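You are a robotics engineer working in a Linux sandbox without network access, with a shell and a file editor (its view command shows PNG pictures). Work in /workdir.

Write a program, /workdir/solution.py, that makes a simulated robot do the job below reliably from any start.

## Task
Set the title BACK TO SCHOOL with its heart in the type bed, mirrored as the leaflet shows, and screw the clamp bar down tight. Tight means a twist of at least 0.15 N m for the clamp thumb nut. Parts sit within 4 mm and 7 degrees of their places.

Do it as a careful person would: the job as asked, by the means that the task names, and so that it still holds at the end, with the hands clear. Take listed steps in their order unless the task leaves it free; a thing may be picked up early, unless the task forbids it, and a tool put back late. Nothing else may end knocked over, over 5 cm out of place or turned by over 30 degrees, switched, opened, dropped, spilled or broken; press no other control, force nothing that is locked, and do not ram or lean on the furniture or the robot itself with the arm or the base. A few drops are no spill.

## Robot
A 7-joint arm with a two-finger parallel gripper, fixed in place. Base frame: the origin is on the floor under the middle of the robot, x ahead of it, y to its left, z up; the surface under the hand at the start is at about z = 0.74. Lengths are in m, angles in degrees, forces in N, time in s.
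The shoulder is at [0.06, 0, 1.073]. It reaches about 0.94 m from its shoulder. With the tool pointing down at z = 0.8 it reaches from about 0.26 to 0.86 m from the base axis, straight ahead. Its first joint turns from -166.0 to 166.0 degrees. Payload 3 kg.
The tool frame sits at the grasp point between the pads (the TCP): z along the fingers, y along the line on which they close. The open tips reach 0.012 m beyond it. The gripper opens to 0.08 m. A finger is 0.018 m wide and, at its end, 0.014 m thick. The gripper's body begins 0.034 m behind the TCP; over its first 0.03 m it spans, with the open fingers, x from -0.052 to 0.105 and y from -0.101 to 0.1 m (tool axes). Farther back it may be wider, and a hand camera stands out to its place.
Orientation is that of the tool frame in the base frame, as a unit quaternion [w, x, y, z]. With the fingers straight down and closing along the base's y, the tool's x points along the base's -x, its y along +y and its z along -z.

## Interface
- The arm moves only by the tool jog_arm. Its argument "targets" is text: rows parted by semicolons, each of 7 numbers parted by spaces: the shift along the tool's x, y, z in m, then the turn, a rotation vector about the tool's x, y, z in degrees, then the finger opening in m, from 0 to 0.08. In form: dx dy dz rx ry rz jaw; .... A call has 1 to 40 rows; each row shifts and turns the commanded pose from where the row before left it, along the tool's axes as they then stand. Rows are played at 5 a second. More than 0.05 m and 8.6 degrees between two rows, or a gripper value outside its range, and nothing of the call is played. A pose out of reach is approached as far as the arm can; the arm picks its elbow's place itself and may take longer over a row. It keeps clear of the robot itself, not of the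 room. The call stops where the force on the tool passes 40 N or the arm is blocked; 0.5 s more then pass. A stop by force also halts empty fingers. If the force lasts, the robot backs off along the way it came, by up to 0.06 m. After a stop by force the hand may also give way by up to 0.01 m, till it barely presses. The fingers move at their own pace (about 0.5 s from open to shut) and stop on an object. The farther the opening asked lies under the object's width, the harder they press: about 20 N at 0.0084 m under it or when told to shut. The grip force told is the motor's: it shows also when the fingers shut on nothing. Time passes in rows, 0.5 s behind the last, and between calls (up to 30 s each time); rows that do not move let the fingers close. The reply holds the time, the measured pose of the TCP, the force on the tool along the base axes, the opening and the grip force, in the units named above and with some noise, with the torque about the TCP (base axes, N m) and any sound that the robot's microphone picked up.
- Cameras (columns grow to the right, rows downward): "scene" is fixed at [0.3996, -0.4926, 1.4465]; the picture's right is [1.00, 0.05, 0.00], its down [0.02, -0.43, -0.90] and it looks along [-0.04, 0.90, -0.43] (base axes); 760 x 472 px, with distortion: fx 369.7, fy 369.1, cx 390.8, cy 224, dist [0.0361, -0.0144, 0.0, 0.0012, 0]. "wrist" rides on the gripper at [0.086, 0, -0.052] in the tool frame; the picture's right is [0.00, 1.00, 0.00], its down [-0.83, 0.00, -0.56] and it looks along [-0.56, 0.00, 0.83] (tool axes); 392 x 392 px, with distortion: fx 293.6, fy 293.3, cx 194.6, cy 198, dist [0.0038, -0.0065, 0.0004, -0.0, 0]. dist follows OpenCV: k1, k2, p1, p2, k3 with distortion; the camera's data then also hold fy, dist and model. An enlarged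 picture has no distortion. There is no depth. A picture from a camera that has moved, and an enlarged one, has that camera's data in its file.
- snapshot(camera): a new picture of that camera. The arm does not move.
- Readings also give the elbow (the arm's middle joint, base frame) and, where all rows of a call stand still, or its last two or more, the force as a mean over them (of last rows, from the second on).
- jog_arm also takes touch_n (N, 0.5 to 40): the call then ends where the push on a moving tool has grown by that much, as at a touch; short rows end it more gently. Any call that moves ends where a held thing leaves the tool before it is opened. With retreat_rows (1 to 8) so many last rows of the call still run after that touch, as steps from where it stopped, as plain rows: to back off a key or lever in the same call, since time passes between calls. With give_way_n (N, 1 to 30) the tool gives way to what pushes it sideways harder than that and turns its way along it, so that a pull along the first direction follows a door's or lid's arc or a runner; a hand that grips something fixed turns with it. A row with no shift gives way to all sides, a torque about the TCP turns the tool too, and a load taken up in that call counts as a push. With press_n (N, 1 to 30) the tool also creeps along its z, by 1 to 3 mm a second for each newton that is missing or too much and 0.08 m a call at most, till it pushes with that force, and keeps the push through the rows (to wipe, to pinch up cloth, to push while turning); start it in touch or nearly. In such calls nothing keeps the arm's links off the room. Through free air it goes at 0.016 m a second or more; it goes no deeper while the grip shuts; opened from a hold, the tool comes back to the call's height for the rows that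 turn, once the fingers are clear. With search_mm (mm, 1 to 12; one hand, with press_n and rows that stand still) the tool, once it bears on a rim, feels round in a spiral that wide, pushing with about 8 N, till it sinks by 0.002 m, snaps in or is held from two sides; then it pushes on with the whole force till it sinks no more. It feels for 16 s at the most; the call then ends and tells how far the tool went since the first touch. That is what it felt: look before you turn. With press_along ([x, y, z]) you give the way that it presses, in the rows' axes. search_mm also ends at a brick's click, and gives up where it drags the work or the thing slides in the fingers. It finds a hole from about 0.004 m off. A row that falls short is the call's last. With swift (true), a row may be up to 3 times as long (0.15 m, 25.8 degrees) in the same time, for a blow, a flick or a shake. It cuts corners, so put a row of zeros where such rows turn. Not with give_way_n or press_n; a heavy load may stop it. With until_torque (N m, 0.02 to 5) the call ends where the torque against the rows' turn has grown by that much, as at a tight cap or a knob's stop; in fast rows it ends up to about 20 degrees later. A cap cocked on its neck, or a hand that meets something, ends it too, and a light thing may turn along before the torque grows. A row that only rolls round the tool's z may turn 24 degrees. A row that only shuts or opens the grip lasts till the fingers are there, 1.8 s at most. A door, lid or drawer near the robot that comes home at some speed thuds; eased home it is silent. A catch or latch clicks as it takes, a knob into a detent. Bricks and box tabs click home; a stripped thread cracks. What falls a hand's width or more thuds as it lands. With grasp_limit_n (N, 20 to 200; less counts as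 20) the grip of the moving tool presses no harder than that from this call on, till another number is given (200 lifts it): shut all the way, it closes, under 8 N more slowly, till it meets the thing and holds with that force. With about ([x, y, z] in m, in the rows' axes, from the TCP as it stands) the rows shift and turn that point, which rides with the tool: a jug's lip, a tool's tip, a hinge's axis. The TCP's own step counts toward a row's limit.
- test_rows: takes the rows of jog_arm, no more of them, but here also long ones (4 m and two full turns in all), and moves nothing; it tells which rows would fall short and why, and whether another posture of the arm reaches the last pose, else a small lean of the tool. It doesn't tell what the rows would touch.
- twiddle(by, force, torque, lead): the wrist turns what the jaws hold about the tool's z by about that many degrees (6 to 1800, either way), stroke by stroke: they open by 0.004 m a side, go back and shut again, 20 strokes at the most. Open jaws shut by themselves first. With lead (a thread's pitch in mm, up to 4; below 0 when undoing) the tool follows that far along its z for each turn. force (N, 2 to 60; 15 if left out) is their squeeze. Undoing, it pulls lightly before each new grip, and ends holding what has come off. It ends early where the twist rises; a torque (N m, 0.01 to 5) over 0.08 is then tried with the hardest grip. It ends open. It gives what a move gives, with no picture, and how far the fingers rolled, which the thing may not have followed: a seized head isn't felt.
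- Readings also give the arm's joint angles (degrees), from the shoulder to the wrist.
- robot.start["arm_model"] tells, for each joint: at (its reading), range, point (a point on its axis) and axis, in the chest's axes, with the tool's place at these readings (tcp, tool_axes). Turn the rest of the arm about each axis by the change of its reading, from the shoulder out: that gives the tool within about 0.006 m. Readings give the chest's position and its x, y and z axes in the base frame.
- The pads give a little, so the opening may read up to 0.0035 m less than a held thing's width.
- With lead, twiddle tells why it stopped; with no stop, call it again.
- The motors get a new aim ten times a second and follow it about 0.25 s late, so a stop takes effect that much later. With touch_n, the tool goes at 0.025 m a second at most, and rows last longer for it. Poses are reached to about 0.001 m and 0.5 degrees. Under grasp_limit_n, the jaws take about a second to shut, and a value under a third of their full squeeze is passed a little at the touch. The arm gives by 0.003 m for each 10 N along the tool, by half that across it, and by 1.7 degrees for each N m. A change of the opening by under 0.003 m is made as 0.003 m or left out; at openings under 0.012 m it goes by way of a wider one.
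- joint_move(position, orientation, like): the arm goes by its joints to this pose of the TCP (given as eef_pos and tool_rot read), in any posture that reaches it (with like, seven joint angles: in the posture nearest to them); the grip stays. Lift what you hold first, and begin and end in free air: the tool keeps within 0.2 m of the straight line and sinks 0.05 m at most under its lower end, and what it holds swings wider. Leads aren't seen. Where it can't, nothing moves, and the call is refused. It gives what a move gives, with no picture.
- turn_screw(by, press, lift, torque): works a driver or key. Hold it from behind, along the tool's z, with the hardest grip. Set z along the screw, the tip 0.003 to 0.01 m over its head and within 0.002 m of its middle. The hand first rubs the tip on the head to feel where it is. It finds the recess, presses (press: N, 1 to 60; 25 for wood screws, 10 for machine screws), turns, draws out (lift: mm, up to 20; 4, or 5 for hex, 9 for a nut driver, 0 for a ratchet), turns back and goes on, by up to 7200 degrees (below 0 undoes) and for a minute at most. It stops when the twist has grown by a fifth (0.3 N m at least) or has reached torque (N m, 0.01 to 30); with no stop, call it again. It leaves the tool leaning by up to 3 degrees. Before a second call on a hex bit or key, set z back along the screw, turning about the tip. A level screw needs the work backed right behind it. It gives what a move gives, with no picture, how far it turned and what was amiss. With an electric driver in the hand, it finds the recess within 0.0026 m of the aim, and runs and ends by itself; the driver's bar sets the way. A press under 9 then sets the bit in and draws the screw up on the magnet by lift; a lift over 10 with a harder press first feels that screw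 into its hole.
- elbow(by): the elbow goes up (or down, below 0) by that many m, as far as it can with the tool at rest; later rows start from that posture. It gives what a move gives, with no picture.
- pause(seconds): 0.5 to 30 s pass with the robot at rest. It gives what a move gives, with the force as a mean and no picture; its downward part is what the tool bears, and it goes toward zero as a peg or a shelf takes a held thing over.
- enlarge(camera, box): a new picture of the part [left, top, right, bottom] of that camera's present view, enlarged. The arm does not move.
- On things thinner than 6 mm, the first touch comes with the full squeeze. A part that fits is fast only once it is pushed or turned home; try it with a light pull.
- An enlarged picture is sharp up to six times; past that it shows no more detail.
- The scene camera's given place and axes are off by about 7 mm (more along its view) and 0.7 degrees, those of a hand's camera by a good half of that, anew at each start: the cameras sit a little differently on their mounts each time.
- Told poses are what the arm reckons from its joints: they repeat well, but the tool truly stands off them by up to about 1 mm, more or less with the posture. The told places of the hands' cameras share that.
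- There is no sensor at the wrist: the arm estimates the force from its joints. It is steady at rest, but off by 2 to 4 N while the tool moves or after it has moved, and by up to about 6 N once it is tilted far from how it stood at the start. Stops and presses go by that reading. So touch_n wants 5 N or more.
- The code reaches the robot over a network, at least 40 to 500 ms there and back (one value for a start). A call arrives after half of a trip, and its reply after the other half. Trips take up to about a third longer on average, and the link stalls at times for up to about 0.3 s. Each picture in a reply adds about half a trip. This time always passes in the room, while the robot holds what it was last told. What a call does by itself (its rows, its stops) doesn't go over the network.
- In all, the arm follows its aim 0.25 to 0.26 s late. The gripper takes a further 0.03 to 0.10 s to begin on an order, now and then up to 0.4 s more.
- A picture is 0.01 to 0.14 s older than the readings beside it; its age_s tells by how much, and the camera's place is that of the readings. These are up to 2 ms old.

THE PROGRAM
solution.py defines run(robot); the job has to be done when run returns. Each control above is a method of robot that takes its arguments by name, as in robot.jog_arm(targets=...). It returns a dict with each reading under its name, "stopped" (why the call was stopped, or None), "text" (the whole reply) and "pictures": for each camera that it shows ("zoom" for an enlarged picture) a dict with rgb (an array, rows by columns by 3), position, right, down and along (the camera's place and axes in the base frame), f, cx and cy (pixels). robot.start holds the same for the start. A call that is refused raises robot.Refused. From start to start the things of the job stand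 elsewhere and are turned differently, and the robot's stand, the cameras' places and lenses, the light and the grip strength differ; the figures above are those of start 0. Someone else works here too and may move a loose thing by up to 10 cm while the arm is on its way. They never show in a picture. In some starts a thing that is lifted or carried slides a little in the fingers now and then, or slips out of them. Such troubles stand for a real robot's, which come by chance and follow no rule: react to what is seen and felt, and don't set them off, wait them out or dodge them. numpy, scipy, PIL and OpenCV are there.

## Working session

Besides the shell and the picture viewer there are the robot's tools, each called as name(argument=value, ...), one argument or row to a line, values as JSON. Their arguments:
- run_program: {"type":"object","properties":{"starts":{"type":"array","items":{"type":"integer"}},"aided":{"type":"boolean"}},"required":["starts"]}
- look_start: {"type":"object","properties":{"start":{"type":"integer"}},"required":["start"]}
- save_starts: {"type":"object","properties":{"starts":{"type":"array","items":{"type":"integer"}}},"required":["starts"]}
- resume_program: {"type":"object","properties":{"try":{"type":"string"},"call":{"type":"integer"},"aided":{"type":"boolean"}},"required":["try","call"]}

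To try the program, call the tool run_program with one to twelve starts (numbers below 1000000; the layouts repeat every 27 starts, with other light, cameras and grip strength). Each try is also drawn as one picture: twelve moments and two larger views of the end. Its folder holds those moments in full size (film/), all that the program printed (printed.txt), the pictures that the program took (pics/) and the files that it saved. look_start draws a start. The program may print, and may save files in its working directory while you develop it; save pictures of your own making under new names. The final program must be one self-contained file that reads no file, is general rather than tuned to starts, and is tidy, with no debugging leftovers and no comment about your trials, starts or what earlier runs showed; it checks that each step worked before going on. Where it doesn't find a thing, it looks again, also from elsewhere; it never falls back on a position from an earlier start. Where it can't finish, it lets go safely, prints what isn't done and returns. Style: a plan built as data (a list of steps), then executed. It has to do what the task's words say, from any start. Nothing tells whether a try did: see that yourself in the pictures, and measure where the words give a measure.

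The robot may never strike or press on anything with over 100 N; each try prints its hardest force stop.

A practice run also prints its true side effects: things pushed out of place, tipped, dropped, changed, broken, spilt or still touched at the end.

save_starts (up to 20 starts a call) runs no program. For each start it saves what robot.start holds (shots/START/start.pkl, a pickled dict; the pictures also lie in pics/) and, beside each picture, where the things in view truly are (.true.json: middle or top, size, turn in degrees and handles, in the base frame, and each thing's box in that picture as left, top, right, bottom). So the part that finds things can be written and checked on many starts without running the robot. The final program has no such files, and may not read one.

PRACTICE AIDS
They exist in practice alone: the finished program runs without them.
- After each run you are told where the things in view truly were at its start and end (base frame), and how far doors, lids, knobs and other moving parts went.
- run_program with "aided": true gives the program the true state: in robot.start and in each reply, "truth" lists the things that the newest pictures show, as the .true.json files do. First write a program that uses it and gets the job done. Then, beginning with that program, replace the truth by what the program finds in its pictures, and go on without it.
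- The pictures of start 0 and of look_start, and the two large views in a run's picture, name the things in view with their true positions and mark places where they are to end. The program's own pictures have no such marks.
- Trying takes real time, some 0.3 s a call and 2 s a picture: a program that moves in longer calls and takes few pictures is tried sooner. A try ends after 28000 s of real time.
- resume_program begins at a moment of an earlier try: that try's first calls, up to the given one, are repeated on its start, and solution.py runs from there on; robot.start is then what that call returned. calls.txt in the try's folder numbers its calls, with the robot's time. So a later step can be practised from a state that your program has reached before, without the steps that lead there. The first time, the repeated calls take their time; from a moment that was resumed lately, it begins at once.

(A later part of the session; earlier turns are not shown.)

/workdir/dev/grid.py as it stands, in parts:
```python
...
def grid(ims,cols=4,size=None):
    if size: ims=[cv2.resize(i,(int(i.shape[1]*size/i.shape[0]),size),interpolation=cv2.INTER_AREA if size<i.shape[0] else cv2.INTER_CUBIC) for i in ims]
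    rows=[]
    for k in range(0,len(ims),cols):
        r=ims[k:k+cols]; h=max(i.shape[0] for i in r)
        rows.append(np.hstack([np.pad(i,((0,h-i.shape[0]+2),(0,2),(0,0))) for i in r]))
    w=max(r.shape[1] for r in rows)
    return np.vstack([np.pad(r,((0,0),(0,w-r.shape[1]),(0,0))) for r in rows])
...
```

run_program(
  starts=[270,272,274,276,279,281,283,288,289,290,293,294],
)

```text
start 270: the program ran to its end; ended at 1284 s after 627 calls; force stops 0; side effects: none; picture: runs/045_start270/film.png
truly, at the start (base frame, m): steel type bed middle [0.53, 0.512, 0.761], turned 141.0 degrees; letter b type block middle [0.576, 0.704, 0.758], turned -39.0 degrees; letter a type block middle [0.687, 0.339, 0.758], turned 135.0 degrees; letter c type block middle [0.639, 0.552, 0.758], turned 180.0 degrees; letter k type block middle [0.301, 0.663, 0.758], turned 76.0 degrees; heart type block middle [0.49, 0.336, 0.752], turned -177.0 degrees; letter t type block middle [0.793, 0.359, 0.758], turned -100.0 degrees; letter o type block middle [0.168, 0.643, 0.752], turned -169.0 degrees; letter s type block middle [0.709, 0.415, 0.758], turned -25.0 degrees; letter c type block middle [0.397, 0.605, 0.758], turned -179.0 degrees; letter h type block middle [0.809, 0.273, 0.758], turned 29.0 degrees; letter o type block middle [0.25, 0.588, 0.752], turned -145.0 degrees; letter o type block middle [0.702, 0.097, 0.752], turned -143.0 degrees; letter l type block middle [0.583, 0.58, 0.758], turned -122.0 degrees; black clamp bar middle [0.678, 0.588, 0.752], turned 136.0 degrees; clamp thumb nut middle [0.542, 0.622, 0.751], turned 139.0 degrees
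truly, at the end (base frame, m): steel type bed middle [0.53, 0.511, 0.761], turned 141.0 degrees; letter b type block middle [0.47, 0.532, 0.769], turned 141.0 degrees; letter a type block middle [0.485, 0.521, 0.769], turned 141.0 degrees; letter c type block middle [0.52, 0.547, 0.769], turned 141.0 degrees; letter k type block middle [0.514, 0.497, 0.769], turned 141.0 degrees; heart type block middle [0.53, 0.484, 0.769], turned 141.0 degrees; letter t type block middle [0.545, 0.472, 0.769], turned 141.0 degrees; letter o type block middle [0.549, 0.523, 0.769], turned 141.0 degrees; letter s type block middle [0.507, 0.558, 0.769], turned 141.0 degrees; letter c type block middle [0.499, 0.509, 0.769], turned 141.0 degrees; letter h type block middle [0.534, 0.535, 0.769], turned 141.0 degrees; letter o type block middle [0.561, 0.459, 0.769], turned -39.0 degrees; letter o type block middle [0.564, 0.511, 0.769], turned -39.0 degrees; letter l type block middle [0.578, 0.499, 0.769], turned 141.0 degrees; black clamp bar middle [0.53, 0.512, 0.769], turned 141.0 degrees; clamp thumb nut middle [0.447, 0.578, 0.772], turned 133.0 degrees
lay the clamp bar on: the arm was stopped (stopped in row 5: the held thing left the tool; the commanded pose is now the measured one)
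The title is set and clamped.

start 272: the program ran to its end; ended at 1161 s after 567 calls; force stops 0; side effects: none; picture: runs/045_start272/film.png
truly, at the start (base frame, m): steel type bed middle [0.575, 0.05, 0.761], turned -90.0 degrees; letter b type block middle [0.74, -0.054, 0.758], turned 58.0 degrees; letter a type block middle [0.492, -0.155, 0.756], turned -120.0 degrees; letter c type block middle [0.719, -0.178, 0.758], turned -98.0 degrees; letter k type block middle [0.489, 0.133, 0.755], turned 113.0 degrees; heart type block middle [0.668, -0.303, 0.758], turned 163.0 degrees; letter t type block middle [0.511, -0.344, 0.755], turned -24.0 degrees; letter o type block middle [0.435, 0.386, 0.752], turned 164.0 degrees; letter s type block middle [0.652, -0.173, 0.758], turned -94.0 degrees; letter c type block middle [0.377, 0.228, 0.752], turned -48.0 degrees; letter h type block middle [0.67, -0.254, 0.758], turned -97.0 degrees; letter o type block middle [0.491, 0.179, 0.755], turned 138.0 degrees; letter o type block middle [0.624, -0.232, 0.758], turned 127.0 degrees; letter l type block middle [0.707, 0.27, 0.758], turned 117.0 degrees; black clamp bar middle [0.67, 0.05, 0.759], turned -90.0 degrees; clamp thumb nut middle [0.728, 0.143, 0.751], turned -115.0 degrees
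truly, at the end (base frame, m): steel type bed middle [0.575, 0.05, 0.761], turned -90.0 degrees; letter b type block middle [0.596, -0.01, 0.769], turned -90.0 degrees; letter a type block middle [0.597, 0.009, 0.769], turned -90.0 degrees; letter c type block middle [0.597, 0.028, 0.769], turned -90.0 degrees; letter k type block middle [0.597, 0.046, 0.769], turned -90.0 degrees; heart type block middle [0.597, 0.067, 0.769], turned -90.0 degrees; letter t type block middle [0.597, 0.087, 0.769], turned -90.0 degrees; letter o type block middle [0.554, 0.077, 0.769], turned 90.0 degrees; letter s type block middle [0.554, 0.003, 0.769], turned -90.0 degrees; letter c type block middle [0.554, 0.02, 0.769], turned -90.0 degrees; letter h type block middle [0.555, 0.038, 0.769], turned -90.0 degrees; letter o type block middle [0.597, 0.107, 0.769], turned -90.0 degrees; letter o type block middle [0.555, 0.058, 0.769], turned 90.0 degrees; letter l type block middle [0.554, 0.096, 0.769], turned -90.0 degrees; black clamp bar middle [0.575, 0.05, 0.769], turned 90.0 degrees; clamp thumb nut middle [0.575, 0.156, 0.772], turned -121.0 degrees
The title is set and clamped.

start 274: the program ran to its end; ended at 1277 s after 575 calls; force stops 0; side effects: none; picture: runs/045_start274/film.png
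truly, at the start (base frame, m): steel type bed middle [0.453, 0.297, 0.759], turned 2.0 degrees; letter b type block middle [0.54, 0.637, 0.758], turned -176.0 degrees; letter a type block middle [0.58, 0.201, 0.758], turned 175.0 degrees; letter c type block middle [0.607, 0.508, 0.758], turned 89.0 degrees; letter k type block middle [0.263, 0.492, 0.755], turned 92.0 degrees; heart type block middle [0.668, 0.092, 0.755], turned -86.0 degrees; letter t type block middle [0.798, 0.26, 0.758], turned 58.0 degrees; letter o type block middle [0.287, 0.554, 0.758], turned -124.0 degrees; letter s type block middle [0.751, 0.389, 0.758], turned -135.0 degrees; letter c type block middle [0.342, 0.456, 0.758], turned 78.0 degrees; letter h type block middle [0.729, 0.03, 0.752], turned 128.0 degrees; letter o type block middle [0.33, 0.598, 0.758], turned -127.0 degrees; letter o type block middle [0.784, 0.155, 0.758], turned 93.0 degrees; letter l type block middle [0.42, 0.601, 0.758], turned -120.0 degrees; black clamp bar middle [0.58, 0.438, 0.759], turned -45.0 degrees; clamp thumb nut middle [0.546, 0.571, 0.751], turned -133.0 degrees
truly, at the end (base frame, m): steel type bed middle [0.452, 0.297, 0.759], turned 2.0 degrees; letter b type block middle [0.511, 0.32, 0.768], turned 2.0 degrees; letter a type block middle [0.492, 0.32, 0.768], turned 2.0 degrees; letter c type block middle [0.484, 0.278, 0.767], turned 2.0 degrees; letter k type block middle [0.455, 0.318, 0.767], turned 2.0 degrees; heart type block middle [0.435, 0.318, 0.766], turned 2.0 degrees; letter t type block middle [0.415, 0.317, 0.766], turned 2.0 degrees; letter o type block middle [0.394, 0.316, 0.765], turned -177.0 degrees; letter s type block middle [0.5, 0.278, 0.767], turned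 2.0 degrees; letter c type block middle [0.474, 0.319, 0.767], turned 2.0 degrees; letter h type block middle [0.465, 0.276, 0.766], turned 2.0 degrees; letter o type block middle [0.445, 0.276, 0.766], turned 2.0 degrees; letter o type block middle [0.426, 0.274, 0.765], turned -178.0 degrees; letter l type block middle [0.407, 0.274, 0.765], turned 2.0 degrees; black clamp bar middle [0.452, 0.297, 0.767], turned -178.0 degrees; clamp thumb nut middle [0.346, 0.293, 0.767], turned 162.0 degrees
set O in the short pocket: the fingers met something on their way in
start the left nut: the arm was stopped (stopped in row 5: the held thing left the tool; the commanded pose is now the measured one)
The title is set and clamped.

start 276: the program ran to its end; ended at 1104 s after 590 calls; force stops 1, the hardest at 47 N; side effects: none; picture: runs/045_start276/film.png
truly, at the start (base frame, m): steel type bed middle [0.513, -0.086, 0.759], turned 20.0 degrees; letter b type block middle [0.621, 0.086, 0.758], turned -64.0 degrees; letter a type block middle [0.397, -0.381, 0.752], turned 105.0 degrees; letter c type block middle [0.765, -0.032, 0.758], turned 117.0 degrees; letter k type block middle [0.505, 0.25, 0.758], turned -25.0 degrees; heart type block middle [0.505, -0.362, 0.758], turned 97.0 degrees; letter t type block middle [0.628, -0.424, 0.758], turned -177.0 degrees; letter o type block middle [0.573, 0.081, 0.758], turned -127.0 degrees; letter s type block middle [0.707, 0.046, 0.758], turned -74.0 degrees; letter c type block middle [0.524, 0.066, 0.758], turned 121.0 degrees; letter h type block middle [0.606, -0.266, 0.758], turned -69.0 degrees; letter o type block middle [0.552, 0.216, 0.758], turned 149.0 degrees; letter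 o type block middle [0.676, -0.348, 0.758], turned -11.0 degrees; letter l type block middle [0.742, -0.11, 0.758], turned 138.0 degrees; black clamp bar middle [0.67, -0.05, 0.759], turned -90.0 degrees; clamp thumb nut middle [0.706, 0.158, 0.751], turned 8.0 degrees
truly, at the end (base frame, m): steel type bed middle [0.513, -0.086, 0.759], turned 21.0 degrees; letter b type block middle [0.561, -0.044, 0.768], turned 21.0 degrees; letter a type block middle [0.543, -0.051, 0.768], turned 21.0 degrees; letter c type block middle [0.549, -0.094, 0.768], turned 21.0 degrees; letter k type block middle [0.508, -0.064, 0.767], turned 21.0 degrees; heart type block middle [0.489, -0.072, 0.766], turned 21.0 degrees; letter t type block middle [0.471, -0.079, 0.766], turned 21.0 degrees; letter o type block middle [0.451, -0.087, 0.766], turned -159.0 degrees; letter s type block middle [0.564, -0.088, 0.768], turned 21.0 degrees; letter c type block middle [0.526, -0.058, 0.767], turned 21.0 degrees; letter h type block middle [0.531, -0.101, 0.767], turned 21.0 degrees; letter o type block middle [0.496, -0.115, 0.767], turned -159.0 degrees; letter o type block middle [0.513, -0.108, 0.767], turned 21.0 degrees; letter l type block middle [0.477, -0.122, 0.766], turned 21.0 degrees; black clamp bar middle [0.513, -0.086, 0.768], turned 22.0 degrees; clamp thumb nut middle [0.414, -0.124, 0.769], turned 18.0 degrees
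The title is set and clamped.

start 279: the program ran to its end; ended at 1187 s after 615 calls; force stops 0; side effects: none; picture: runs/045_start279/film.png
truly, at the start (base frame, m): steel type bed middle [0.558, 0.418, 0.761], turned -35.0 degrees; letter b type block middle [0.588, 0.576, 0.758], turned -150.0 degrees; letter a type block middle [0.434, 0.285, 0.752], turned -152.0 degrees; letter c type block middle [0.795, 0.404, 0.758], turned 20.0 degrees; letter k type block middle [0.366, 0.544, 0.758], turned 26.0 degrees; heart type block middle [0.743, 0.342, 0.758], turned 148.0 degrees; letter t type block middle [0.723, 0.156, 0.758], turned 97.0 degrees; letter o type block middle [0.238, 0.501, 0.752], turned -169.0 degrees; letter s type block middle [0.624, 0.502, 0.758], turned -14.0 degrees; letter c type block middle [0.339, 0.378, 0.752], turned -172.0 degrees; letter h type block middle [0.791, 0.187, 0.758], turned 168.0 degrees; letter o type block middle [0.319, 0.631, 0.758], turned 69.0 degrees; letter o type block middle [0.588, 0.122, 0.752], turned 104.0 degrees; letter l type block middle [0.553, 0.665, 0.758], turned -142.0 degrees; black clamp bar middle [0.673, 0.549, 0.752], turned -44.0 degrees; clamp thumb nut middle [0.511, 0.607, 0.751], turned 0.0 degrees
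truly, at the end (base frame, m): steel type bed middle [0.558, 0.416, 0.761], turned -35.0 degrees; letter b type block middle [0.619, 0.4, 0.769], turned -35.0 degrees; letter a type block middle [0.604, 0.41, 0.769], turned -35.0 degrees; letter c type block middle [0.571, 0.382, 0.769], turned -35.0 degrees; letter k type block middle [0.573, 0.432, 0.769], turned -35.0 degrees; heart type block middle [0.556, 0.443, 0.769], turned -35.0 degrees; letter t type block middle [0.54, 0.455, 0.769], turned -35.0 degrees; letter o type block middle [0.524, 0.415, 0.769], turned 145.0 degrees; letter s type block middle [0.585, 0.372, 0.769], turned -35.0 degrees; letter c type block middle [0.588, 0.421, 0.769], turned -35.0 degrees; letter h type block middle [0.556, 0.393, 0.769], turned -35.0 degrees; letter o type block middle [0.54, 0.404, 0.769], turned 145.0 degrees; letter o type block middle [0.523, 0.467, 0.769], turned 145.0 degrees; letter l type block middle [0.508, 0.426, 0.769], turned -37.0 degrees; black clamp bar middle [0.558, 0.417, 0.769], turned -35.0 degrees; clamp thumb nut middle [0.471, 0.477, 0.772], turned -46.0 degrees
set heart in the long pocket: the fingers did not shut on the heart
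The title is set and clamped.

start 281: the program ran to its end; ended at 1283 s after 613 calls; force stops 0; side effects: none; picture: runs/045_start281/film.png
truly, at the start (base frame, m): steel type bed middle [0.538, 0.441, 0.761], turned -42.0 degrees; letter b type block middle [0.583, 0.609, 0.758], turned -158.0 degrees; letter a type block middle [0.766, 0.097, 0.752], turned -43.0 degrees; letter c type block middle [0.665, 0.354, 0.758], turned -45.0 degrees; letter k type block middle [0.321, 0.581, 0.758], turned -80.0 degrees; heart type block middle [0.607, 0.274, 0.758], turned -54.0 degrees; letter t type block middle [0.391, 0.308, 0.752], turned -2.0 degrees; letter o type block middle [0.298, 0.53, 0.755], turned 168.0 degrees; letter s type block middle [0.689, 0.435, 0.758], turned -16.0 degrees; letter c type block middle [0.254, 0.586, 0.756], turned 90.0 degrees; letter h type block middle [0.704, 0.274, 0.758], turned -173.0 degrees; letter o type block middle [0.373, 0.627, 0.758], turned -42.0 degrees; letter o type block middle [0.826, 0.243, 0.758], turned -108.0 degrees; letter l type block middle [0.551, 0.644, 0.758], turned -179.0 degrees; black clamp bar middle [0.747, 0.498, 0.752], turned 149.0 degrees; clamp thumb nut middle [0.578, 0.543, 0.751], turned 160.0 degrees
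truly, at the end (base frame, m): steel type bed middle [0.538, 0.439, 0.761], turned -42.0 degrees; letter b type block middle [0.596, 0.415, 0.769], turned -42.0 degrees; letter a type block middle [0.583, 0.427, 0.769], turned -42.0 degrees; letter c type block middle [0.569, 0.44, 0.769], turned -42.0 degrees; letter k type block middle [0.555, 0.452, 0.769], turned -42.0 degrees; heart type block middle [0.54, 0.466, 0.769], turned -42.0 degrees; letter t type block middle [0.524, 0.48, 0.769], turned -42.0 degrees; letter o type block middle [0.518, 0.429, 0.769], turned 138.0 degrees; letter s type block middle [0.559, 0.392, 0.769], turned -42.0 degrees; letter c type block middle [0.547, 0.403, 0.769], turned -42.0 degrees; letter h type block middle [0.533, 0.416, 0.769], turned -42.0 degrees; letter o type block middle [0.51, 0.493, 0.769], turned -42.0 degrees; letter o type block middle [0.504, 0.442, 0.769], turned 138.0 degrees; letter l type block middle [0.49, 0.454, 0.769], turned -42.0 degrees; black clamp bar middle [0.538, 0.439, 0.769], turned 138.0 degrees; clamp thumb nut middle [0.616, 0.368, 0.772], turned -119.0 degrees
The title is set and clamped.

start 283: the program ran to its end; ended at 668 s after 320 calls; force stops 0; side effects: none; picture: runs/045_start283/film.png
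truly, at the start (base frame, m): steel type bed middle [0.513, 0.371, 0.761], turned -45.0 degrees; letter b type block middle [0.599, 0.521, 0.758], turned 68.0 degrees; letter a type block middle [0.819, 0.081, 0.752], turned -178.0 degrees; letter c type block middle [0.622, 0.474, 0.758], turned -128.0 degrees; letter k type block middle [0.357, 0.303, 0.752], turned -146.0 degrees; heart type block middle [0.658, 0.122, 0.758], turned 128.0 degrees; letter t type block middle [0.791, 0.18, 0.758], turned -1.0 degrees; letter o type block middle [0.33, 0.424, 0.755], turned 168.0 degrees; letter s type block middle [0.732, 0.391, 0.758], turned 163.0 degrees; letter c type block middle [0.324, 0.573, 0.758], turned 12.0 degrees; letter h type block middle [0.637, 0.237, 0.758], turned 35.0 degrees; letter o type block middle [0.302, 0.486, 0.758], turned -114.0 degrees; letter o type block middle [0.44, 0.288, 0.752], turned -132.0 degrees; letter l type block middle [0.66, 0.516, 0.758], turned -145.0 degrees; black clamp bar middle [0.58, 0.438, 0.759], turned -45.0 degrees; clamp thumb nut middle [0.571, 0.571, 0.751], turned -168.0 degrees
truly, at the end (base frame, m): steel type bed middle [0.513, 0.371, 0.761], turned -45.0 degrees; letter b type block middle [0.57, 0.344, 0.769], turned -45.0 degrees; letter a type block middle [0.557, 0.357, 0.769], turned -45.0 degrees; letter c type block middle [0.544, 0.371, 0.769], turned -45.0 degrees; letter k type block middle [0.531, 0.384, 0.769], turned -45.0 degrees; heart type block middle [0.516, 0.398, 0.769], turned -45.0 degrees; letter t type block middle [0.502, 0.412, 0.769], turned -45.0 degrees; letter o type block middle [0.489, 0.366, 0.772], turned 149.0 degrees; letter s type block middle [0.532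, 0.323, 0.769], turned -45.0 degrees; letter c type block middle [0.52, 0.335, 0.769], turned -45.0 degrees; letter h type block middle [0.506, 0.348, 0.769], turned -45.0 degrees; letter o type block middle [0.302, 0.486, 0.758], turned -114.0 degrees; letter o type block middle [0.488, 0.426, 0.769], turned 135.0 degrees; letter l type block middle [0.661, 0.516, 0.758], turned -144.0 degrees; black clamp bar middle [0.58, 0.438, 0.759], turned -45.0 degrees; clamp thumb nut middle [0.571, 0.571, 0.751], turned -168.0 degrees
set O in the short pocket: the arm was stopped (stopped in row 12: the held thing left the tool; the commanded pose is now the measured one)
set O in the short pocket: there is no room or reach to take the O
set O in the short pocket: there is no room or reach to take the O
set O in the short pocket: there is no room or reach to take the O
set O in the short pocket: there is no room or reach to take the O
set O in the short pocket: there is no room or reach to take the O
Not done: set O in the short pocket; set O in the short pocket; set L in the short pocket; proofread the title; lay the clamp bar on; seat the clamp bar; start the right nut; tighten the right nut; start the left nut; tighten the left nut; inspect the work

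start 288: the program ran to its end; ended at 1453 s after 726 calls; force stops 0; side effects: none; picture: runs/045_start288/film.png
truly, at the start (base frame, m): steel type bed middle [0.451, 0.424, 0.759], turned -96.0 degrees; letter b type block middle [0.402, 0.68, 0.758], turned -133.0 degrees; letter a type block middle [0.785, 0.237, 0.756], turned -75.0 degrees; letter c type block middle [0.56, 0.56, 0.758], turned 139.0 degrees; letter k type block middle [0.238, 0.614, 0.758], turned -30.0 degrees; heart type block middle [0.39, 0.241, 0.752], turned -162.0 degrees; letter t type block middle [0.692, 0.189, 0.758], turned -42.0 degrees; letter o type block middle [0.25, 0.555, 0.752], turned 156.0 degrees; letter s type block middle [0.682, 0.474, 0.758], turned -29.0 degrees; letter c type block middle [0.307, 0.658, 0.758], turned 70.0 degrees; letter h type block middle [0.682, 0.298, 0.758], turned 77.0 degrees; letter o type block middle [0.213, 0.423, 0.752], turned 90.0 degrees; letter o type block middle [0.75, 0.379, 0.758], turned -1.0 degrees; letter l type block middle [0.389, 0.629, 0.758], turned -45.0 degrees; black clamp bar middle [0.465, 0.736, 0.752], turned -61.0 degrees; clamp thumb nut middle [0.583, 0.652, 0.751], turned -33.0 degrees
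truly, at the end (base frame, m): steel type bed middle [0.451, 0.424, 0.759], turned -95.0 degrees; letter b type block middle [0.468, 0.363, 0.766], turned -95.0 degrees; letter a type block middle [0.469, 0.381, 0.767], turned -95.0 degrees; letter c type block middle [0.47, 0.4, 0.767], turned -95.0 degrees; letter k type block middle [0.472, 0.418, 0.767], turned -95.0 degrees; heart type block middle [0.474, 0.439, 0.768], turned -95.0 degrees; letter t type block middle [0.475, 0.459, 0.768], turned -95.0 degrees; letter o type block middle [0.431, 0.433, 0.767], turned 85.0 degrees; letter s type block middle [0.426, 0.379, 0.766], turned -95.0 degrees; letter c type block middle [0.428, 0.395, 0.766], turned -95.0 degrees; letter h type block middle [0.429, 0.414, 0.767], turned -95.0 degrees; letter o type block middle [0.477, 0.478, 0.769], turned 86.0 degrees; letter o type block middle [0.432, 0.452, 0.767], turned 85.0 degrees; letter l type block middle [0.434, 0.47, 0.768], turned -94.0 degrees; black clamp bar middle [0.451, 0.423, 0.768], turned -95.0 degrees; clamp thumb nut middle [0.431, 0.604, 0.751], turned 91.0 degrees
start the left nut: the arm was stopped (stopped in row 4: the held thing left the tool; the commanded pose is now the measured one)
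start the left nut: the nut has shifted in the fingers
start the left nut: the nut has shifted in the fingers
start the left nut: the nut has shifted in the fingers
start the left nut: the nut has shifted in the fingers
start the left nut: the nut has shifted in the fingers
Not done: start the left nut; tighten the left nut; inspect the work

start 289: the program ran to its end; ended at 1148 s after 583 calls; force stops 0; side effects: none; picture: runs/045_start289/film.png
truly, at the start (base frame, m): steel type bed middle [0.625, 0.05, 0.761], turned -90.0 degrees; letter b type block middle [0.714, 0.157, 0.758], turned 125.0 degrees; letter a type block middle [0.585, -0.341, 0.755], turned -14.0 degrees; letter c type block middle [0.828, 0.126, 0.758], turned -130.0 degrees; letter k type block middle [0.457, 0.36, 0.752], turned -179.0 degrees; heart type block middle [0.746, -0.267, 0.758], turned 115.0 degrees; letter t type block middle [0.445, -0.085, 0.752], turned 55.0 degrees; letter o type block middle [0.551, 0.263, 0.758], turned -167.0 degrees; letter s type block middle [0.661, -0.132, 0.758], turned 173.0 degrees; letter c type block middle [0.435, 0.209, 0.752], turned 38.0 degrees; letter h type block middle [0.543, -0.274, 0.756], turned 92.0 degrees; letter o type block middle [0.48, 0.112, 0.752], turned 109.0 degrees; letter o type block middle [0.719, -0.318, 0.758], turned 178.0 degrees; letter l type block middle [0.782, 0.187, 0.758], turned -41.0 degrees; black clamp bar middle [0.794, -0.063, 0.752], turned 84.0 degrees; clamp thumb nut middle [0.688, 0.225, 0.751], turned -55.0 degrees
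truly, at the end (base frame, m): steel type bed middle [0.622, 0.049, 0.761], turned -90.0 degrees; letter b type block middle [0.644, -0.011, 0.769], turned -90.0 degrees; letter a type block middle [0.644, 0.008, 0.769], turned -90.0 degrees; letter c type block middle [0.644, 0.027, 0.769], turned -90.0 degrees; letter k type block middle [0.644, 0.046, 0.769], turned -90.0 degrees; heart type block middle [0.644, 0.066, 0.769], turned -90.0 degrees; letter t type block middle [0.644, 0.086, 0.769], turned -90.0 degrees; letter o type block middle [0.602, 0.057, 0.769], turned 90.0 degrees; letter s type block middle [0.602, 0.002, 0.769], turned -90.0 degrees; letter c type block middle [0.602, 0.018, 0.769], turned -90.0 degrees; letter h type block middle [0.602, 0.037, 0.769], turned -90.0 degrees; letter o type block middle [0.644, 0.105, 0.769], turned -90.0 degrees; letter o type block middle [0.602, 0.076, 0.769], turned 90.0 degrees; letter l type block middle [0.602, 0.095, 0.769], turned -91.0 degrees; black clamp bar middle [0.622, 0.049, 0.769], turned 90.0 degrees; clamp thumb nut middle [0.622, 0.155, 0.772], turned -122.0 degrees
The title is set and clamped.

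start 290: the program ran to its end; ended at 1404 s after 585 calls; force stops 0; side effects: none; picture: runs/045_start290/film.png
truly, at the start (base frame, m): steel type bed middle [0.442, 0.442, 0.761], turned -45.0 degrees; letter b type block middle [0.537, 0.602, 0.758], turned -162.0 degrees; letter a type block middle [0.378, 0.291, 0.752], turned 78.0 degrees; letter c type block middle [0.66, 0.341, 0.758], turned 129.0 degrees; letter k type block middle [0.21, 0.583, 0.758], turned -173.0 degrees; heart type block middle [0.483, 0.089, 0.752], turned 159.0 degrees; letter t type block middle [0.661, 0.106, 0.755], turned -147.0 degrees; letter o type block middle [0.26, 0.374, 0.752], turned -79.0 degrees; letter s type block middle [0.732, 0.411, 0.758], turned -120.0 degrees; letter c type block middle [0.332, 0.424, 0.749], turned 87.0 degrees; letter h type block middle [0.747, 0.231, 0.758], turned 152.0 degrees; letter o type block middle [0.289, 0.586, 0.758], turned 47.0 degrees; letter o type block middle [0.496, 0.234, 0.752], turned -103.0 degrees; letter l type block middle [0.612, 0.565, 0.758], turned 133.0 degrees; black clamp bar middle [0.509, 0.509, 0.759], turned -45.0 degrees; clamp thumb nut middle [0.447, 0.731, 0.751], turned -125.0 degrees
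truly, at the end (base frame, m): steel type bed middle [0.442, 0.441, 0.761], turned -45.0 degrees; letter b type block middle [0.499, 0.413, 0.769], turned -45.0 degrees; letter a type block middle [0.486, 0.427, 0.769], turned -45.0 degrees; letter c type block middle [0.473, 0.44, 0.769], turned -45.0 degrees; letter k type block middle [0.46, 0.453, 0.769], turned -45.0 degrees; heart type block middle [0.445, 0.468, 0.769], turned -45.0 degrees; letter t type block middle [0.431, 0.482, 0.769], turned -45.0 degrees; letter o type block middle [0.417, 0.496, 0.769], turned 135.0 degrees; letter s type block middle [0.46, 0.393, 0.769], turned -45.0 degrees; letter c type block middle [0.449, 0.405, 0.769], turned -45.0 degrees; letter h type block middle [0.436, 0.418, 0.769], turned -45.0 degrees; letter o type block middle [0.421, 0.431, 0.769], turned 135.0 degrees; letter o type block middle [0.408, 0.445, 0.769], turned 135.0 degrees; letter l type block middle [0.395, 0.459, 0.769], turned -45.0 degrees; black clamp bar middle [0.442, 0.441, 0.769], turned 135.0 degrees; clamp thumb nut middle [0.367, 0.516, 0.772], turned 155.0 degrees
The title is set and clamped.

start 293: the program ran to its end; ended at 1091 s after 567 calls; force stops 0; side effects: none; picture: runs/045_start293/film.png
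truly, at the start (base frame, m): steel type bed middle [0.575, -0.15, 0.761], turned -90.0 degrees; letter b type block middle [0.694, -0.006, 0.758], turned -78.0 degrees; letter a type block middle [0.512, -0.313, 0.758], turned -124.0 degrees; letter c type block middle [0.764, -0.168, 0.758], turned -22.0 degrees; letter k type block middle [0.465, -0.08, 0.752], turned 111.0 degrees; heart type block middle [0.558, -0.541, 0.755], turned -131.0 degrees; letter t type block middle [0.629, -0.434, 0.758], turned -176.0 degrees; letter o type block middle [0.612, 0.113, 0.758], turned -94.0 degrees; letter s type block middle [0.785, -0.231, 0.758], turned 136.0 degrees; letter c type block middle [0.503, -0.009, 0.758], turned -17.0 degrees; letter h type block middle [0.495, -0.168, 0.757], turned -104.0 degrees; letter o type block middle [0.501, 0.137, 0.758], turned 175.0 degrees; letter o type block middle [0.495, -0.227, 0.756], turned 140.0 degrees; letter l type block middle [0.668, 0.079, 0.758], turned 60.0 degrees; black clamp bar middle [0.753, 0.015, 0.752], turned 95.0 degrees; clamp thumb nut middle [0.651, -0.022, 0.751], turned -15.0 degrees
truly, at the end (base frame, m): steel type bed middle [0.574, -0.15, 0.761], turned -90.0 degrees; letter b type block middle [0.595, -0.21, 0.769], turned -90.0 degrees; letter a type block middle [0.596, -0.192, 0.769], turned -90.0 degrees; letter c type block middle [0.554, -0.181, 0.769], turned -90.0 degrees; letter k type block middle [0.596, -0.154, 0.769], turned -90.0 degrees; heart type block middle [0.596, -0.134, 0.769], turned -90.0 degrees; letter t type block middle [0.596, -0.114, 0.769], turned -90.0 degrees; letter o type block middle [0.554, -0.143, 0.769], turned -90.0 degrees; letter s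 type block middle [0.553, -0.198, 0.769], turned -90.0 degrees; letter c type block middle [0.596, -0.173, 0.769], turned -90.0 degrees; letter h type block middle [0.554, -0.162, 0.769], turned -90.0 degrees; letter o type block middle [0.553, -0.123, 0.769], turned 90.0 degrees; letter o type block middle [0.596, -0.094, 0.769], turned -90.0 degrees; letter l type block middle [0.554, -0.104, 0.769], turned -90.0 degrees; black clamp bar middle [0.575, -0.151, 0.769], turned 90.0 degrees; clamp thumb nut middle [0.574, -0.044, 0.772], turned -78.0 degrees
set B in the long pocket: the fingers did not shut on the B
The title is set and clamped.

start 294: the program ran to its end; ended at 1396 s after 657 calls; force stops 1, the hardest at 48 N; side effects: none; picture: runs/045_start294/film.png
truly, at the start (base frame, m): steel type bed middle [0.663, 0.263, 0.761], turned 75.0 degrees; letter b type block middle [0.723, 0.428, 0.758], turned -124.0 degrees; letter a type block middle [0.66, -0.122, 0.758], turned 92.0 degrees; letter c type block middle [0.842, 0.086, 0.758], turned 21.0 degrees; letter k type block middle [0.585, 0.537, 0.755], turned -108.0 degrees; heart type block middle [0.616, -0.155, 0.751], turned 95.0 degrees; letter t type block middle [0.592, 0.099, 0.756], turned -52.0 degrees; letter o type block middle [0.584, 0.441, 0.755], turned -47.0 degrees; letter s type block middle [0.839, 0.165, 0.758], turned 119.0 degrees; letter c type block middle [0.583, 0.581, 0.754], turned -149.0 degrees; letter h type block middle [0.756, -0.1, 0.758], turned -43.0 degrees; letter o type block middle [0.689, 0.481, 0.758], turned 28.0 degrees; letter o type block middle [0.76, -0.038, 0.758], turned -168.0 degrees; letter l type block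 middle [0.809, 0.397, 0.758], turned -91.0 degrees; black clamp bar middle [0.855, 0.32, 0.752], turned 87.0 degrees; clamp thumb nut middle [0.811, 0.235, 0.751], turned 65.0 degrees
truly, at the end (base frame, m): steel type bed middle [0.662, 0.263, 0.761], turned 74.0 degrees; letter b type block middle [0.658, 0.327, 0.769], turned 74.0 degrees; letter a type block middle [0.653, 0.309, 0.769], turned 74.0 degrees; letter c type block middle [0.648, 0.291, 0.769], turned 74.0 degrees; letter k type block middle [0.643, 0.273, 0.769], turned 74.0 degrees; heart type block middle [0.637, 0.253, 0.769], turned 74.0 degrees; letter t type block middle [0.632, 0.234, 0.769], turned 74.0 degrees; letter o type block middle [0.626, 0.214, 0.769], turned -106.0 degrees; letter s type block middle [0.695, 0.303, 0.769], turned 74.0 degrees; letter c type block middle [0.69, 0.287, 0.769], turned 74.0 degrees; letter h type block middle [0.686, 0.269, 0.769], turned 74.0 degrees; letter o type block middle [0.68, 0.25, 0.769], turned 74.0 degrees; letter o type block middle [0.675, 0.232, 0.769], turned -105.0 degrees; letter l type block middle [0.67, 0.213, 0.769], turned 73.0 degrees; black clamp bar middle [0.661, 0.263, 0.769], turned 74.0 degrees; clamp thumb nut middle [0.691, 0.365, 0.772], turned 135.0 degrees
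The title is set and clamped.
```

```bash
cd /workdir; cat dev/g.py; ls runs/045_start283/pics | grep png | tail -22 | tr '\n' ' '; echo; tail -50 runs/045_start283/calls.txt | awk '{printf "%s:%s ",$1,$4}'; echo; ls runs/045_start288/pics | grep png | tail -62 | tr '\n' ' '; ls runs/045_start283
```

```text
"""g.py RUN cols size calls... -> v/a.png"""
exec(open('dev/lib.py').read())
run=sys.argv[1]; ims=[]
for n in map(int,sys.argv[4:]):
    im=cv2.resize((255*(cv2.imread(picfile(run,n)+'.png')/255.)**.75).astype('u1'),(int(sys.argv[3]),)*2,interpolation=cv2.INTER_CUBIC); cv2.putText(im,str(n),(4,16),0,.55,(0,255,255),1); ims.append(im)
cv2.imwrite('v/a.png',grid(ims,int(sys.argv[2])))
286_zoom.png 287_zoom.png 296_zoom.png 300_zoom.png 301_zoom.png 309_zoom.png 310_zoom.png 319_zoom.png 322_zoom.png 323_zoom.png 335_zoom.png 336_zoom.png 340_zoom.png 341_zoom.png 345_zoom.png 346_zoom.png 350_zoom.png 351_zoom.png 355_zoom.png 356_zoom.png 360_zoom.png 361_zoom.png 
271:jog_arm 272:enlarge 273:enlarge 274:jog_arm 275:jog_arm 276:jog_arm 277:jog_arm 278:jog_arm 279:jog_arm 280:jog_arm 281:enlarge 282:test_rows 283:jog_arm 284:enlarge 285:enlarge 286:test_rows 287:jog_arm 288:jog_arm 289:jog_arm 290:jog_arm 291:test_rows 292:jog_arm 293:jog_arm 294:jog_arm 295:test_rows 296:jog_arm 297:enlarge 298:enlarge 299:test_rows 300:jog_arm 301:enlarge 302:enlarge 303:test_rows 304:jog_arm 305:enlarge 306:enlarge 307:test_rows 308:jog_arm 309:enlarge 310:enlarge 311:test_rows 312:jog_arm 313:enlarge 314:enlarge 315:test_rows 316:jog_arm 317:enlarge 318:enlarge 319:jog_arm 320:jog_arm 
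492_zoom.png 493_zoom.png 513_zoom.png 516_zoom.png 517_zoom.png 518_zoom.png 521_zoom.png 522_zoom.png 536_zoom.png 537_zoom.png 546_zoom.png 547_zoom.png 548_zoom.png 556_zoom.png 559_zoom.png 560_zoom.png 569_zoom.png 570_zoom.png 577_zoom.png 578_zoom.png 584_zoom.png 585_zoom.png 591_zoom.png 592_zoom.png 597_zoom.png 598_zoom.png 624_zoom.png 625_zoom.png 640_zoom.png 641_zoom.png 652_zoom.png 653_zoom.png 656_zoom.png 657_zoom.png 665_zoom.png 666_zoom.png 675_zoom.png 678_zoom.png 682_zoom.png 683_zoom.png 691_zoom.png 692_zoom.png 701_zoom.png 704_zoom.png 707_zoom.png 708_zoom.png 716_zoom.png 717_zoom.png 727_zoom.png 730_zoom.png 733_zoom.png 734_zoom.png 742_zoom.png 743_zoom.png 752_zoom.png 755_zoom.png 758_zoom.png 759_zoom.png 769_zoom.png 770_zoom.png 779_zoom.png 782_zoom.png calls.txt
film
film.png
pics
printed.txt
solution.py
```

```bash
cd /workdir && cat src/55_bench.py
```

```text
# --------------------------------------------------------------------------------------
# What stands where on the bench, and where the hand has room
# --------------------------------------------------------------------------------------


@dataclass
class Grasp:
    tool: np.ndarray
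    part: np.ndarray
    pinch: Pinch
    opening: float
    ready: bool  # whether the part can be put in its place from this grasp


def within_reach(tool, spare=0):
    return (stretch(tool) < LONGEST_STRETCH - 0.01 * spare and abs(wrist_roll(tool)) < 155 - 15 * spare
            and norm((tool[:3, 3] - SHOULDER)[:2]) > NEAREST - 0.05)


def set_down_lean(up):
    """How to lean the tool so that a held part's up (in the tool's axes) stands as upright as it can."""
    pitch = np.clip(np.degrees(np.arctan2(up[0], -up[2])), *PITCH_RANGE)
    roll = np.clip(np.degrees(np.arcsin(np.clip(up[1], -1, 1))), -8, 8)
    return turn(X, -roll) @ turn(Y, pitch)


def leaning_grips(thing):
    """Tool rotations in which the pads can take a thing as it lies, each with a cost."""
    for twin, pinch, (roll, skew) in itertools.product(thing.shape.twins, thing.shape.pinches, thing.shape.misfits):
        part = thing.pose @ twin
        for closing in np.outer((1, -1), part[:3, :3] @ pinch.axis):
            slope = 90 - angle_between(closing, Z)
            level = pointing_down(heading(closing) - 90 + skew) @ turn(X, roll - slope)
            if abs(level[2, 1]) > 0.4:
                continue
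            for pitch in range(PITCH_RANGE[0], PITCH_RANGE[1] + 1, 5):
                rotation = level @ turn(Y, pitch)
                up = part[:3, :3] @ thing.shape.up(part) @ rotation
                left = angle_between(set_down_lean(up) @ up, -Z)
                cost = abs(pitch) / 40 + abs(roll) / 6 + abs(skew) / 8 + abs(pinch.centre[0]) / 0.02
                yield cost + max(0, left - 10) / 5, part, pinch, rotation


def deepest_grip(part, pinch, rotation, floor):
    """The tool pose of this rotation whose pads cover most of both faces, or None if they cover too little."""
    centre = apply(part, pinch.centre)
    x, z = MM * np.arange(-14, 14.1, 1.0), MM * np.arange(-22, 4.1, 0.5)

    def covered(points, margin):
        local = (apply(part, points) - centre) @ rotation
        across = np.abs(local[:, 0] - x[:, None]) < (9 + margin) * MM
        along = np.abs(local[:, 2] - z[:, None] - 2.5 * MM) < (8.5 + margin) * MM
        return across.astype(float) @ along.T

    area = np.minimum(*(covered(face, -0.5) for face in pinch.faces)) * (covered(pinch.keep_off, 2.5) == 0)
    tips = np.vstack([box_corners(*box) for box in finger_boxes(pinch.width + 0.008)])
    heights = centre[2] + x[:, None] * rotation[2, 0] + z * rotation[2, 2] + (tips @ rotation[2]).min() - floor
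    score = np.minimum(area, 190) * (heights > 0) + 8 * np.minimum(heights / MM, 3) - 0.5 * np.abs(x / MM)[:, None]
    i, k = np.unravel_index(score.argmax(), score.shape)
    if area[i, k] < 30 or heights[i, k] <= 0:
        return None
    return pose_of(centre + rotation @ [x[i], 0, z[k]], rotation)


class Bench:
    def __init__(self, mat):
        self.mat = mat
        self.things = []

    def loose(self, shape):
        return [thing for thing in self.things if thing.shape is shape and not thing.placed]

    @property
    def bed(self):
        return next(iter(self.loose(BED)), None)

    def move_bed(self, pose):
        change = pose @ inv(self.bed.pose)
        for thing in self.things:
            if thing.placed or thing.shape is BED:
                thing.pose = change @ thing.pose
        self.things = [thing for thing in self.things
                       if thing.placed or not any(other.placed for other in self.standing_with(thing))]

    def bed_load(self, pose):
        """The boxes of what has been put in the bed, were the bed to stand at this pose."""
        return [box for thing in self.things if thing.placed
                for box in thing.shape.at(pose @ inv(self.bed.pose) @ thing.pose, 1.5 * MM)]

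    def standing_with(self, thing):
        """The other small things that are thought to stand in the same spot."""
        return [other for other in self.things if other is not thing and norm(other.middle - thing.middle) < 0.013
                and not {thing.shape, other.shape} & {BED, BAR}]

    def forget(self, *gone):
        self.things = [thing for thing in self.things if thing not in gone]

    def fixtures(self):
        return [(self.mat @ pose_of(origin, turn(X, lean)), np.array(low), np.array(high))
                for origin, lean, low, high in KEEP_OUT.values()]

    def mat_rim(self):
        return [(self.mat, ends[0] - 4 * MM, ends[1] + 4 * MM) for ends, _, _ in box_edges(*MAT.boxes[0])]

    def boxes(self, but=(), margin=0.0):
        return [box for thing in self.things if thing not in but for box in thing.shape.at(thing.pose, margin)]

    def floor(self, point):
        """The point of the table, the mat or the bed that lies under a point."""
        height = TABLE
        for pose, low, high in MAT.at(self.mat) + (self.bed.boxes[:1] if self.bed else []):
            x, y, _ = apply(inv(pose), point)
            if low[0] < x < high[0] and low[1] < y < high[1]:
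                height = apply(pose, [x, y, high[2]])[2]
        return np.array([point[0], point[1], height])

    def ground(self, thing, eye, within=0.0):
        """Slides a thing along the line of sight on to the floor, if it seems to be under it or this near over it."""
        thing.pose = levelled(thing.pose, 1.2 if thing.shape is BAR else 7)
        over = thing.corners[:, 2].min() - min(self.floor(corner)[2] for corner in thing.corners)
        if over < within:
            ray = thing.middle - eye
            thing.pose = shifted(thing.pose, -ray * over / ray[2])
        return thing

    def laid_flat(self, shape, pose):
        """The pose in which a flat thing comes to lie there: on the mat, on the table or across the mat's edge."""
        level = pose_of([*pose[:2, 3], TABLE], turn(Z, heading(pose[:3, 0])))
        rim, _ = along_lines([ends for ends, a, b in box_edges(*shape.boxes[0]) if (a + b)[2] < 0], MM)
        on_mat = box_distance(apply(inv(self.mat) @ level, rim)[:, :2], *MAT.boxes[0, :, :2]) == 0
        slope_x, slope_y, rise = linprog(Z, -(rim + Z), -MAT_TOP * MM * on_mat, bounds=(None, None)).x
        return level @ pose_of(rise * Z, swing(Z, np.array([-slope_x, -slope_y, 1])))

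    def in_work_area(self, point):
        return box_distance(apply(inv(self.mat), point)[:2], *WORK_AREA) == 0

    def room(self, tool, opening, but=()):
        """By how much the fingers and the hand clear everything, beyond the hand's safety margin."""
        sunk = shifted(self.mat, -1.5 * MM * Z)
        ground = MAT.at(sunk) + [(sunk, np.array([-1, -1, -0.1]), np.array([1, 1, 0]))]
        fingers, hand = [(tool, *box) for box in finger_boxes(opening)], HAND.at(tool, 3.5 * MM)
        gaps = box_gaps(fingers + hand, ground + self.fixtures() + self.boxes(but))
        gaps[:, :len(ground)] *= 100
        return min(gaps.min(), self.berth(tool))

    def berth(self, tool):
        """By how much the hand clears the fixtures on its way in."""
        return box_gaps(HAND_COMING.at(tool), self.fixtures()).min()

    def grasps(self, thing, ready_grips, tool_now):
        """Ways to take a thing, best first: those that let it go straight to its place, then leaning ones."""
        def has_failed(rotation):
            return any(norm(rotation - snag) < 0.4 for snag in thing.snags)

        def effort(rotation):
            tool = pose_of(thing.middle, rotation)
            roll = abs(wrist_roll(tool) - wrist_roll(tool_now))
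            cramped = np.clip(1 - self.berth(tool) / 0.015, 0, 1)
            failures_in_line = sum(abs(rotation[:, 1] @ snag[:, 1]) > 0.6 for snag in thing.snags)
            return roll / 300 + 0.7 * cramped + 1.5 * failures_in_line + 10 * has_failed(rotation)

        def with_room(tool, part, pinch, ready):
            if tool is not None and within_reach(tool):
                width = 2 * np.abs(apply(inv(tool) @ part, pinch.faces)[..., 1]).max()
                for gap in (6 * MM, 3.5 * MM, 1.8 * MM):
                    opening = width + 2 * gap
                    hand = [(tool, *box) for box in finger_boxes(opening)] + HAND.at(tool)
                    if (box_gaps(hand, thing.shape.at(part)).min() > 0.5 * MM
                            and self.room(tool, opening, [thing]) > gap / 3):
                        return [Grasp(tool, part, pinch, opening, ready)]
            return []

        straight = [(cost + effort((thing.pose @ twin @ grip)[:3, :3]), thing.pose @ twin, grip)
                    for twin in thing.shape.twins for cost, grip in ready_grips]
        for _, part, grip in sorted(straight, key=lambda option: option[0]):
            if not has_failed((part @ grip)[:3, :3]):
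                yield from with_room(part @ grip, part, thing.shape.pinches[0], True)
        floor = max(thing.corners[:, 2].min(), self.floor(thing.middle)[2])
        leaning = [(cost + effort(rotation), part, pinch, rotation)
                   for cost, part, pinch, rotation in leaning_grips(thing)
                   if stretch(pose_of(apply(part, pinch.centre), rotation)) < LONGEST_STRETCH + 0.012]
        for _, part, pinch, rotation in sorted(leaning, key=lambda option: option[0]):
            yield from with_room(deepest_grip(part, pinch, rotation, floor), part, pinch, False)

    def in_the_way(self, thing):
        """The boxes that a thing may run into when it is pushed along the floor."""
        step_up = MAT.at(self.mat) if self.floor(thing.middle)[2] == TABLE else []
        return self.boxes([thing]) + self.fixtures() + step_up

    def toppled(self, bar):
        """Whether the bar lies on its side or back with nothing under it."""
        half_height = abs(BAR.up(bar.pose) @ np.ptp(BAR.corners, axis=0)) / 2
        return (bar.pose[2, 2] < 0.7 and not BAR.askew(bar.pose)
                and bar.middle[2] < self.floor(bar.middle)[2] + half_height + 3 * MM)

    def rolls(self, bar, opening):
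        """Paths of the tool on which one pad lifts the bar over an edge, a quarter turn toward lying upright."""
        ground = self.floor(bar.middle)
        if ground[2] == TABLE:  # only the mat grips the edge
            return
        width, height = np.multiply((2 * BAR_HALF[1], BAR_TOP), MM)[::1 if BAR.up(bar.pose)[2] else -1]
        low = height - 3 * MM
        high = np.hypot(width, low)
        stations = ((-5 * MM, low), (3 * MM, low), (4 * (high - low), high), (4 * (high - low) + 6 * MM, high))
        for side, facing_way in itertools.product((90, -90), repeat=2):
            ahead = heading(bar.pose[:3, 0]) + side
            way = turn(Z, ahead) @ X
            first = ground + (opening - width) / 2 * way + (FINGERTIP - 1) * MM * Z
            path = [pose_of(first + push * way + rise * Z, pointing_down(ahead + facing_way))
                    for push, rise in stations]
            swept = [box for k in range(4) for box in BAR.at(shifted(bar.pose, 0.016 * k * way))]
            if (way @ bar.pose[:3, 2] < 0.5 and box_gaps(swept, self.in_the_way(bar)).min() > 0
                    and all(within_reach(tool) and self.room(tool, opening, [bar]) > MM for tool in path)):
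                yield path

    def rakes(self, thing, opening):
        """Tool poses with the fingertips behind a thing, each with the one in which they have drawn it nearer."""
        def gaps(shift):
            return box_gaps(thing.shape.at(shifted(thing.pose, shift)), others).min(0)

        ground, fingers = self.floor(thing.middle), Fingers(opening)
        others = self.in_the_way(thing)
        outward = bearing(thing.middle)
        outward += np.clip(wrap(heading(thing.pose[:3, 1]) - outward, 90), -15, 15)
        kept = np.minimum(gaps(0 * X) - MM, 5 * MM)
        for aside, swivel in sorted(itertools.product(range(-45, 46, 15), (0, 20, -20)), key=norm):
            way, pull = turn(Z, outward + aside) @ X, 0.0
            while pull < 0.07 and (gaps(-(pull + 5 * MM) * way) > kept).all():
                pull += 5 * MM
            for pitch, beyond in itertools.product(range(20, PITCH_RANGE[1] + 1, 5), np.arange(0, 0.05, 0.002)):
                rotation = pointing_down(outward + aside + 180, pitch) @ turn(Z, swivel)
                tool = fingers.resting(rotation, ground + beyond * way + 3 * MM * Z)
                end = shifted(tool, -(pull + 8 * MM) * way)
                if (pull and within_reach(tool) and self.room(tool, opening) > 4 * MM
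                        and all(self.room(between(tool, end, k / 4), opening, [thing]) > 0 for k in range(1, 5))):
                    yield tool, end

    def resting_places(self, thing, grip, opening, tool_now, next_grips):
        """Tool poses that stand a held thing on a free, level spot, handy for one of the next grips; nearest first."""
        def level(part, spot):
            around = [corner + 0.02 * unit(corner - spot) for corner in apply(part, thing.shape.corners)]
            return all(abs(self.floor(point)[2] - spot[2]) < 3 * MM for point in around)

        def handy(part):
            if thing.shape is BAR and part[2, 2] < 0.7:
                thing.pose = part
                return any(self.rolls(thing, JAW_ROLLING))
            tools = [levelled(part, 45) @ twin @ next_grip for twin in thing.shape.twins for next_grip in next_grips]
            return part[2, 2] < 0.7 or not tools or any(
                within_reach(tool, spare=1) and self.room(tool, 0.04, [thing]) > 2 * MM for tool in tools)

        lean, yaw = set_down_lean(thing.shape.up(tool_now @ inv(grip)) @ grip[:3, :3]), lean_and_yaw(tool_now)[1]
        others, fingertips = self.fixtures() + self.boxes([thing]), Fingers(opening).corners
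        spots = [self.floor(apply(self.mat, [x, y, 0]))
                 for x in np.arange(-0.36, 0.31, 0.02) for y in np.arange(-0.33, 0.1, 0.02)]
        spots = [spot for spot in spots if 0.45 < norm((spot - SHOULDER)[:2]) < 0.75]
        options = sorted(itertools.product(spots, range(-150, 181, 30)),
                         key=lambda option: norm((option[0] - tool_now[:3, 3])[:2]) + abs(option[1]) / 700)
        for margin, (spot, swivel) in itertools.product((0.035, 0.02, 0.008), options):
            part = thing.shape.resting(pointing_down(yaw + swivel) @ lean @ grip[:3, :3].T, spot)
            tool = shifted(part @ grip, max(0.0, spot[2] - apply(part @ grip, fingertips)[:, 2].min()) * Z)
            if (within_reach(tool) and box_gaps(thing.shape.at(part), others).min() > margin and level(part, spot)
                    and self.room(tool, opening, [thing]) > 0 and handy(part)):
                yield tool
```

```bash
cd /workdir && cat > dev/gf.py <<'E'
"""gf.py RUN cols size filenumbers... -> v/a.png (or $OUT)"""
import sys,os,glob,cv2,numpy as np
sys.path.insert(0,'dev'); from grid import grid
run=sys.argv[1]; ims=[]
for n in map(int,sys.argv[4:]):
    f=glob.glob(f'runs/{run}/pics/{n:03d}_*.png')[0]
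    im=cv2.resize((255*(cv2.imread(f)/255.)**.75).astype('u1'),(int(sys.argv[3]),)*2,interpolation=cv2.INTER_CUBIC); cv2.putText(im,str(n),(4,16),0,.55,(0,255,255),1); ims.append(im)
cv2.imwrite(os.environ.get('OUT','v/a.png'),grid(ims,int(sys.argv[2])))
E
python3 dev/gf.py 045_start283 3 392 323 335 336; OUT=v/b.png python3 dev/gf.py 045_start288 4 300 641 652 653 656 657 665 666 675 678 682 683 691
```

```text
(no output)
```

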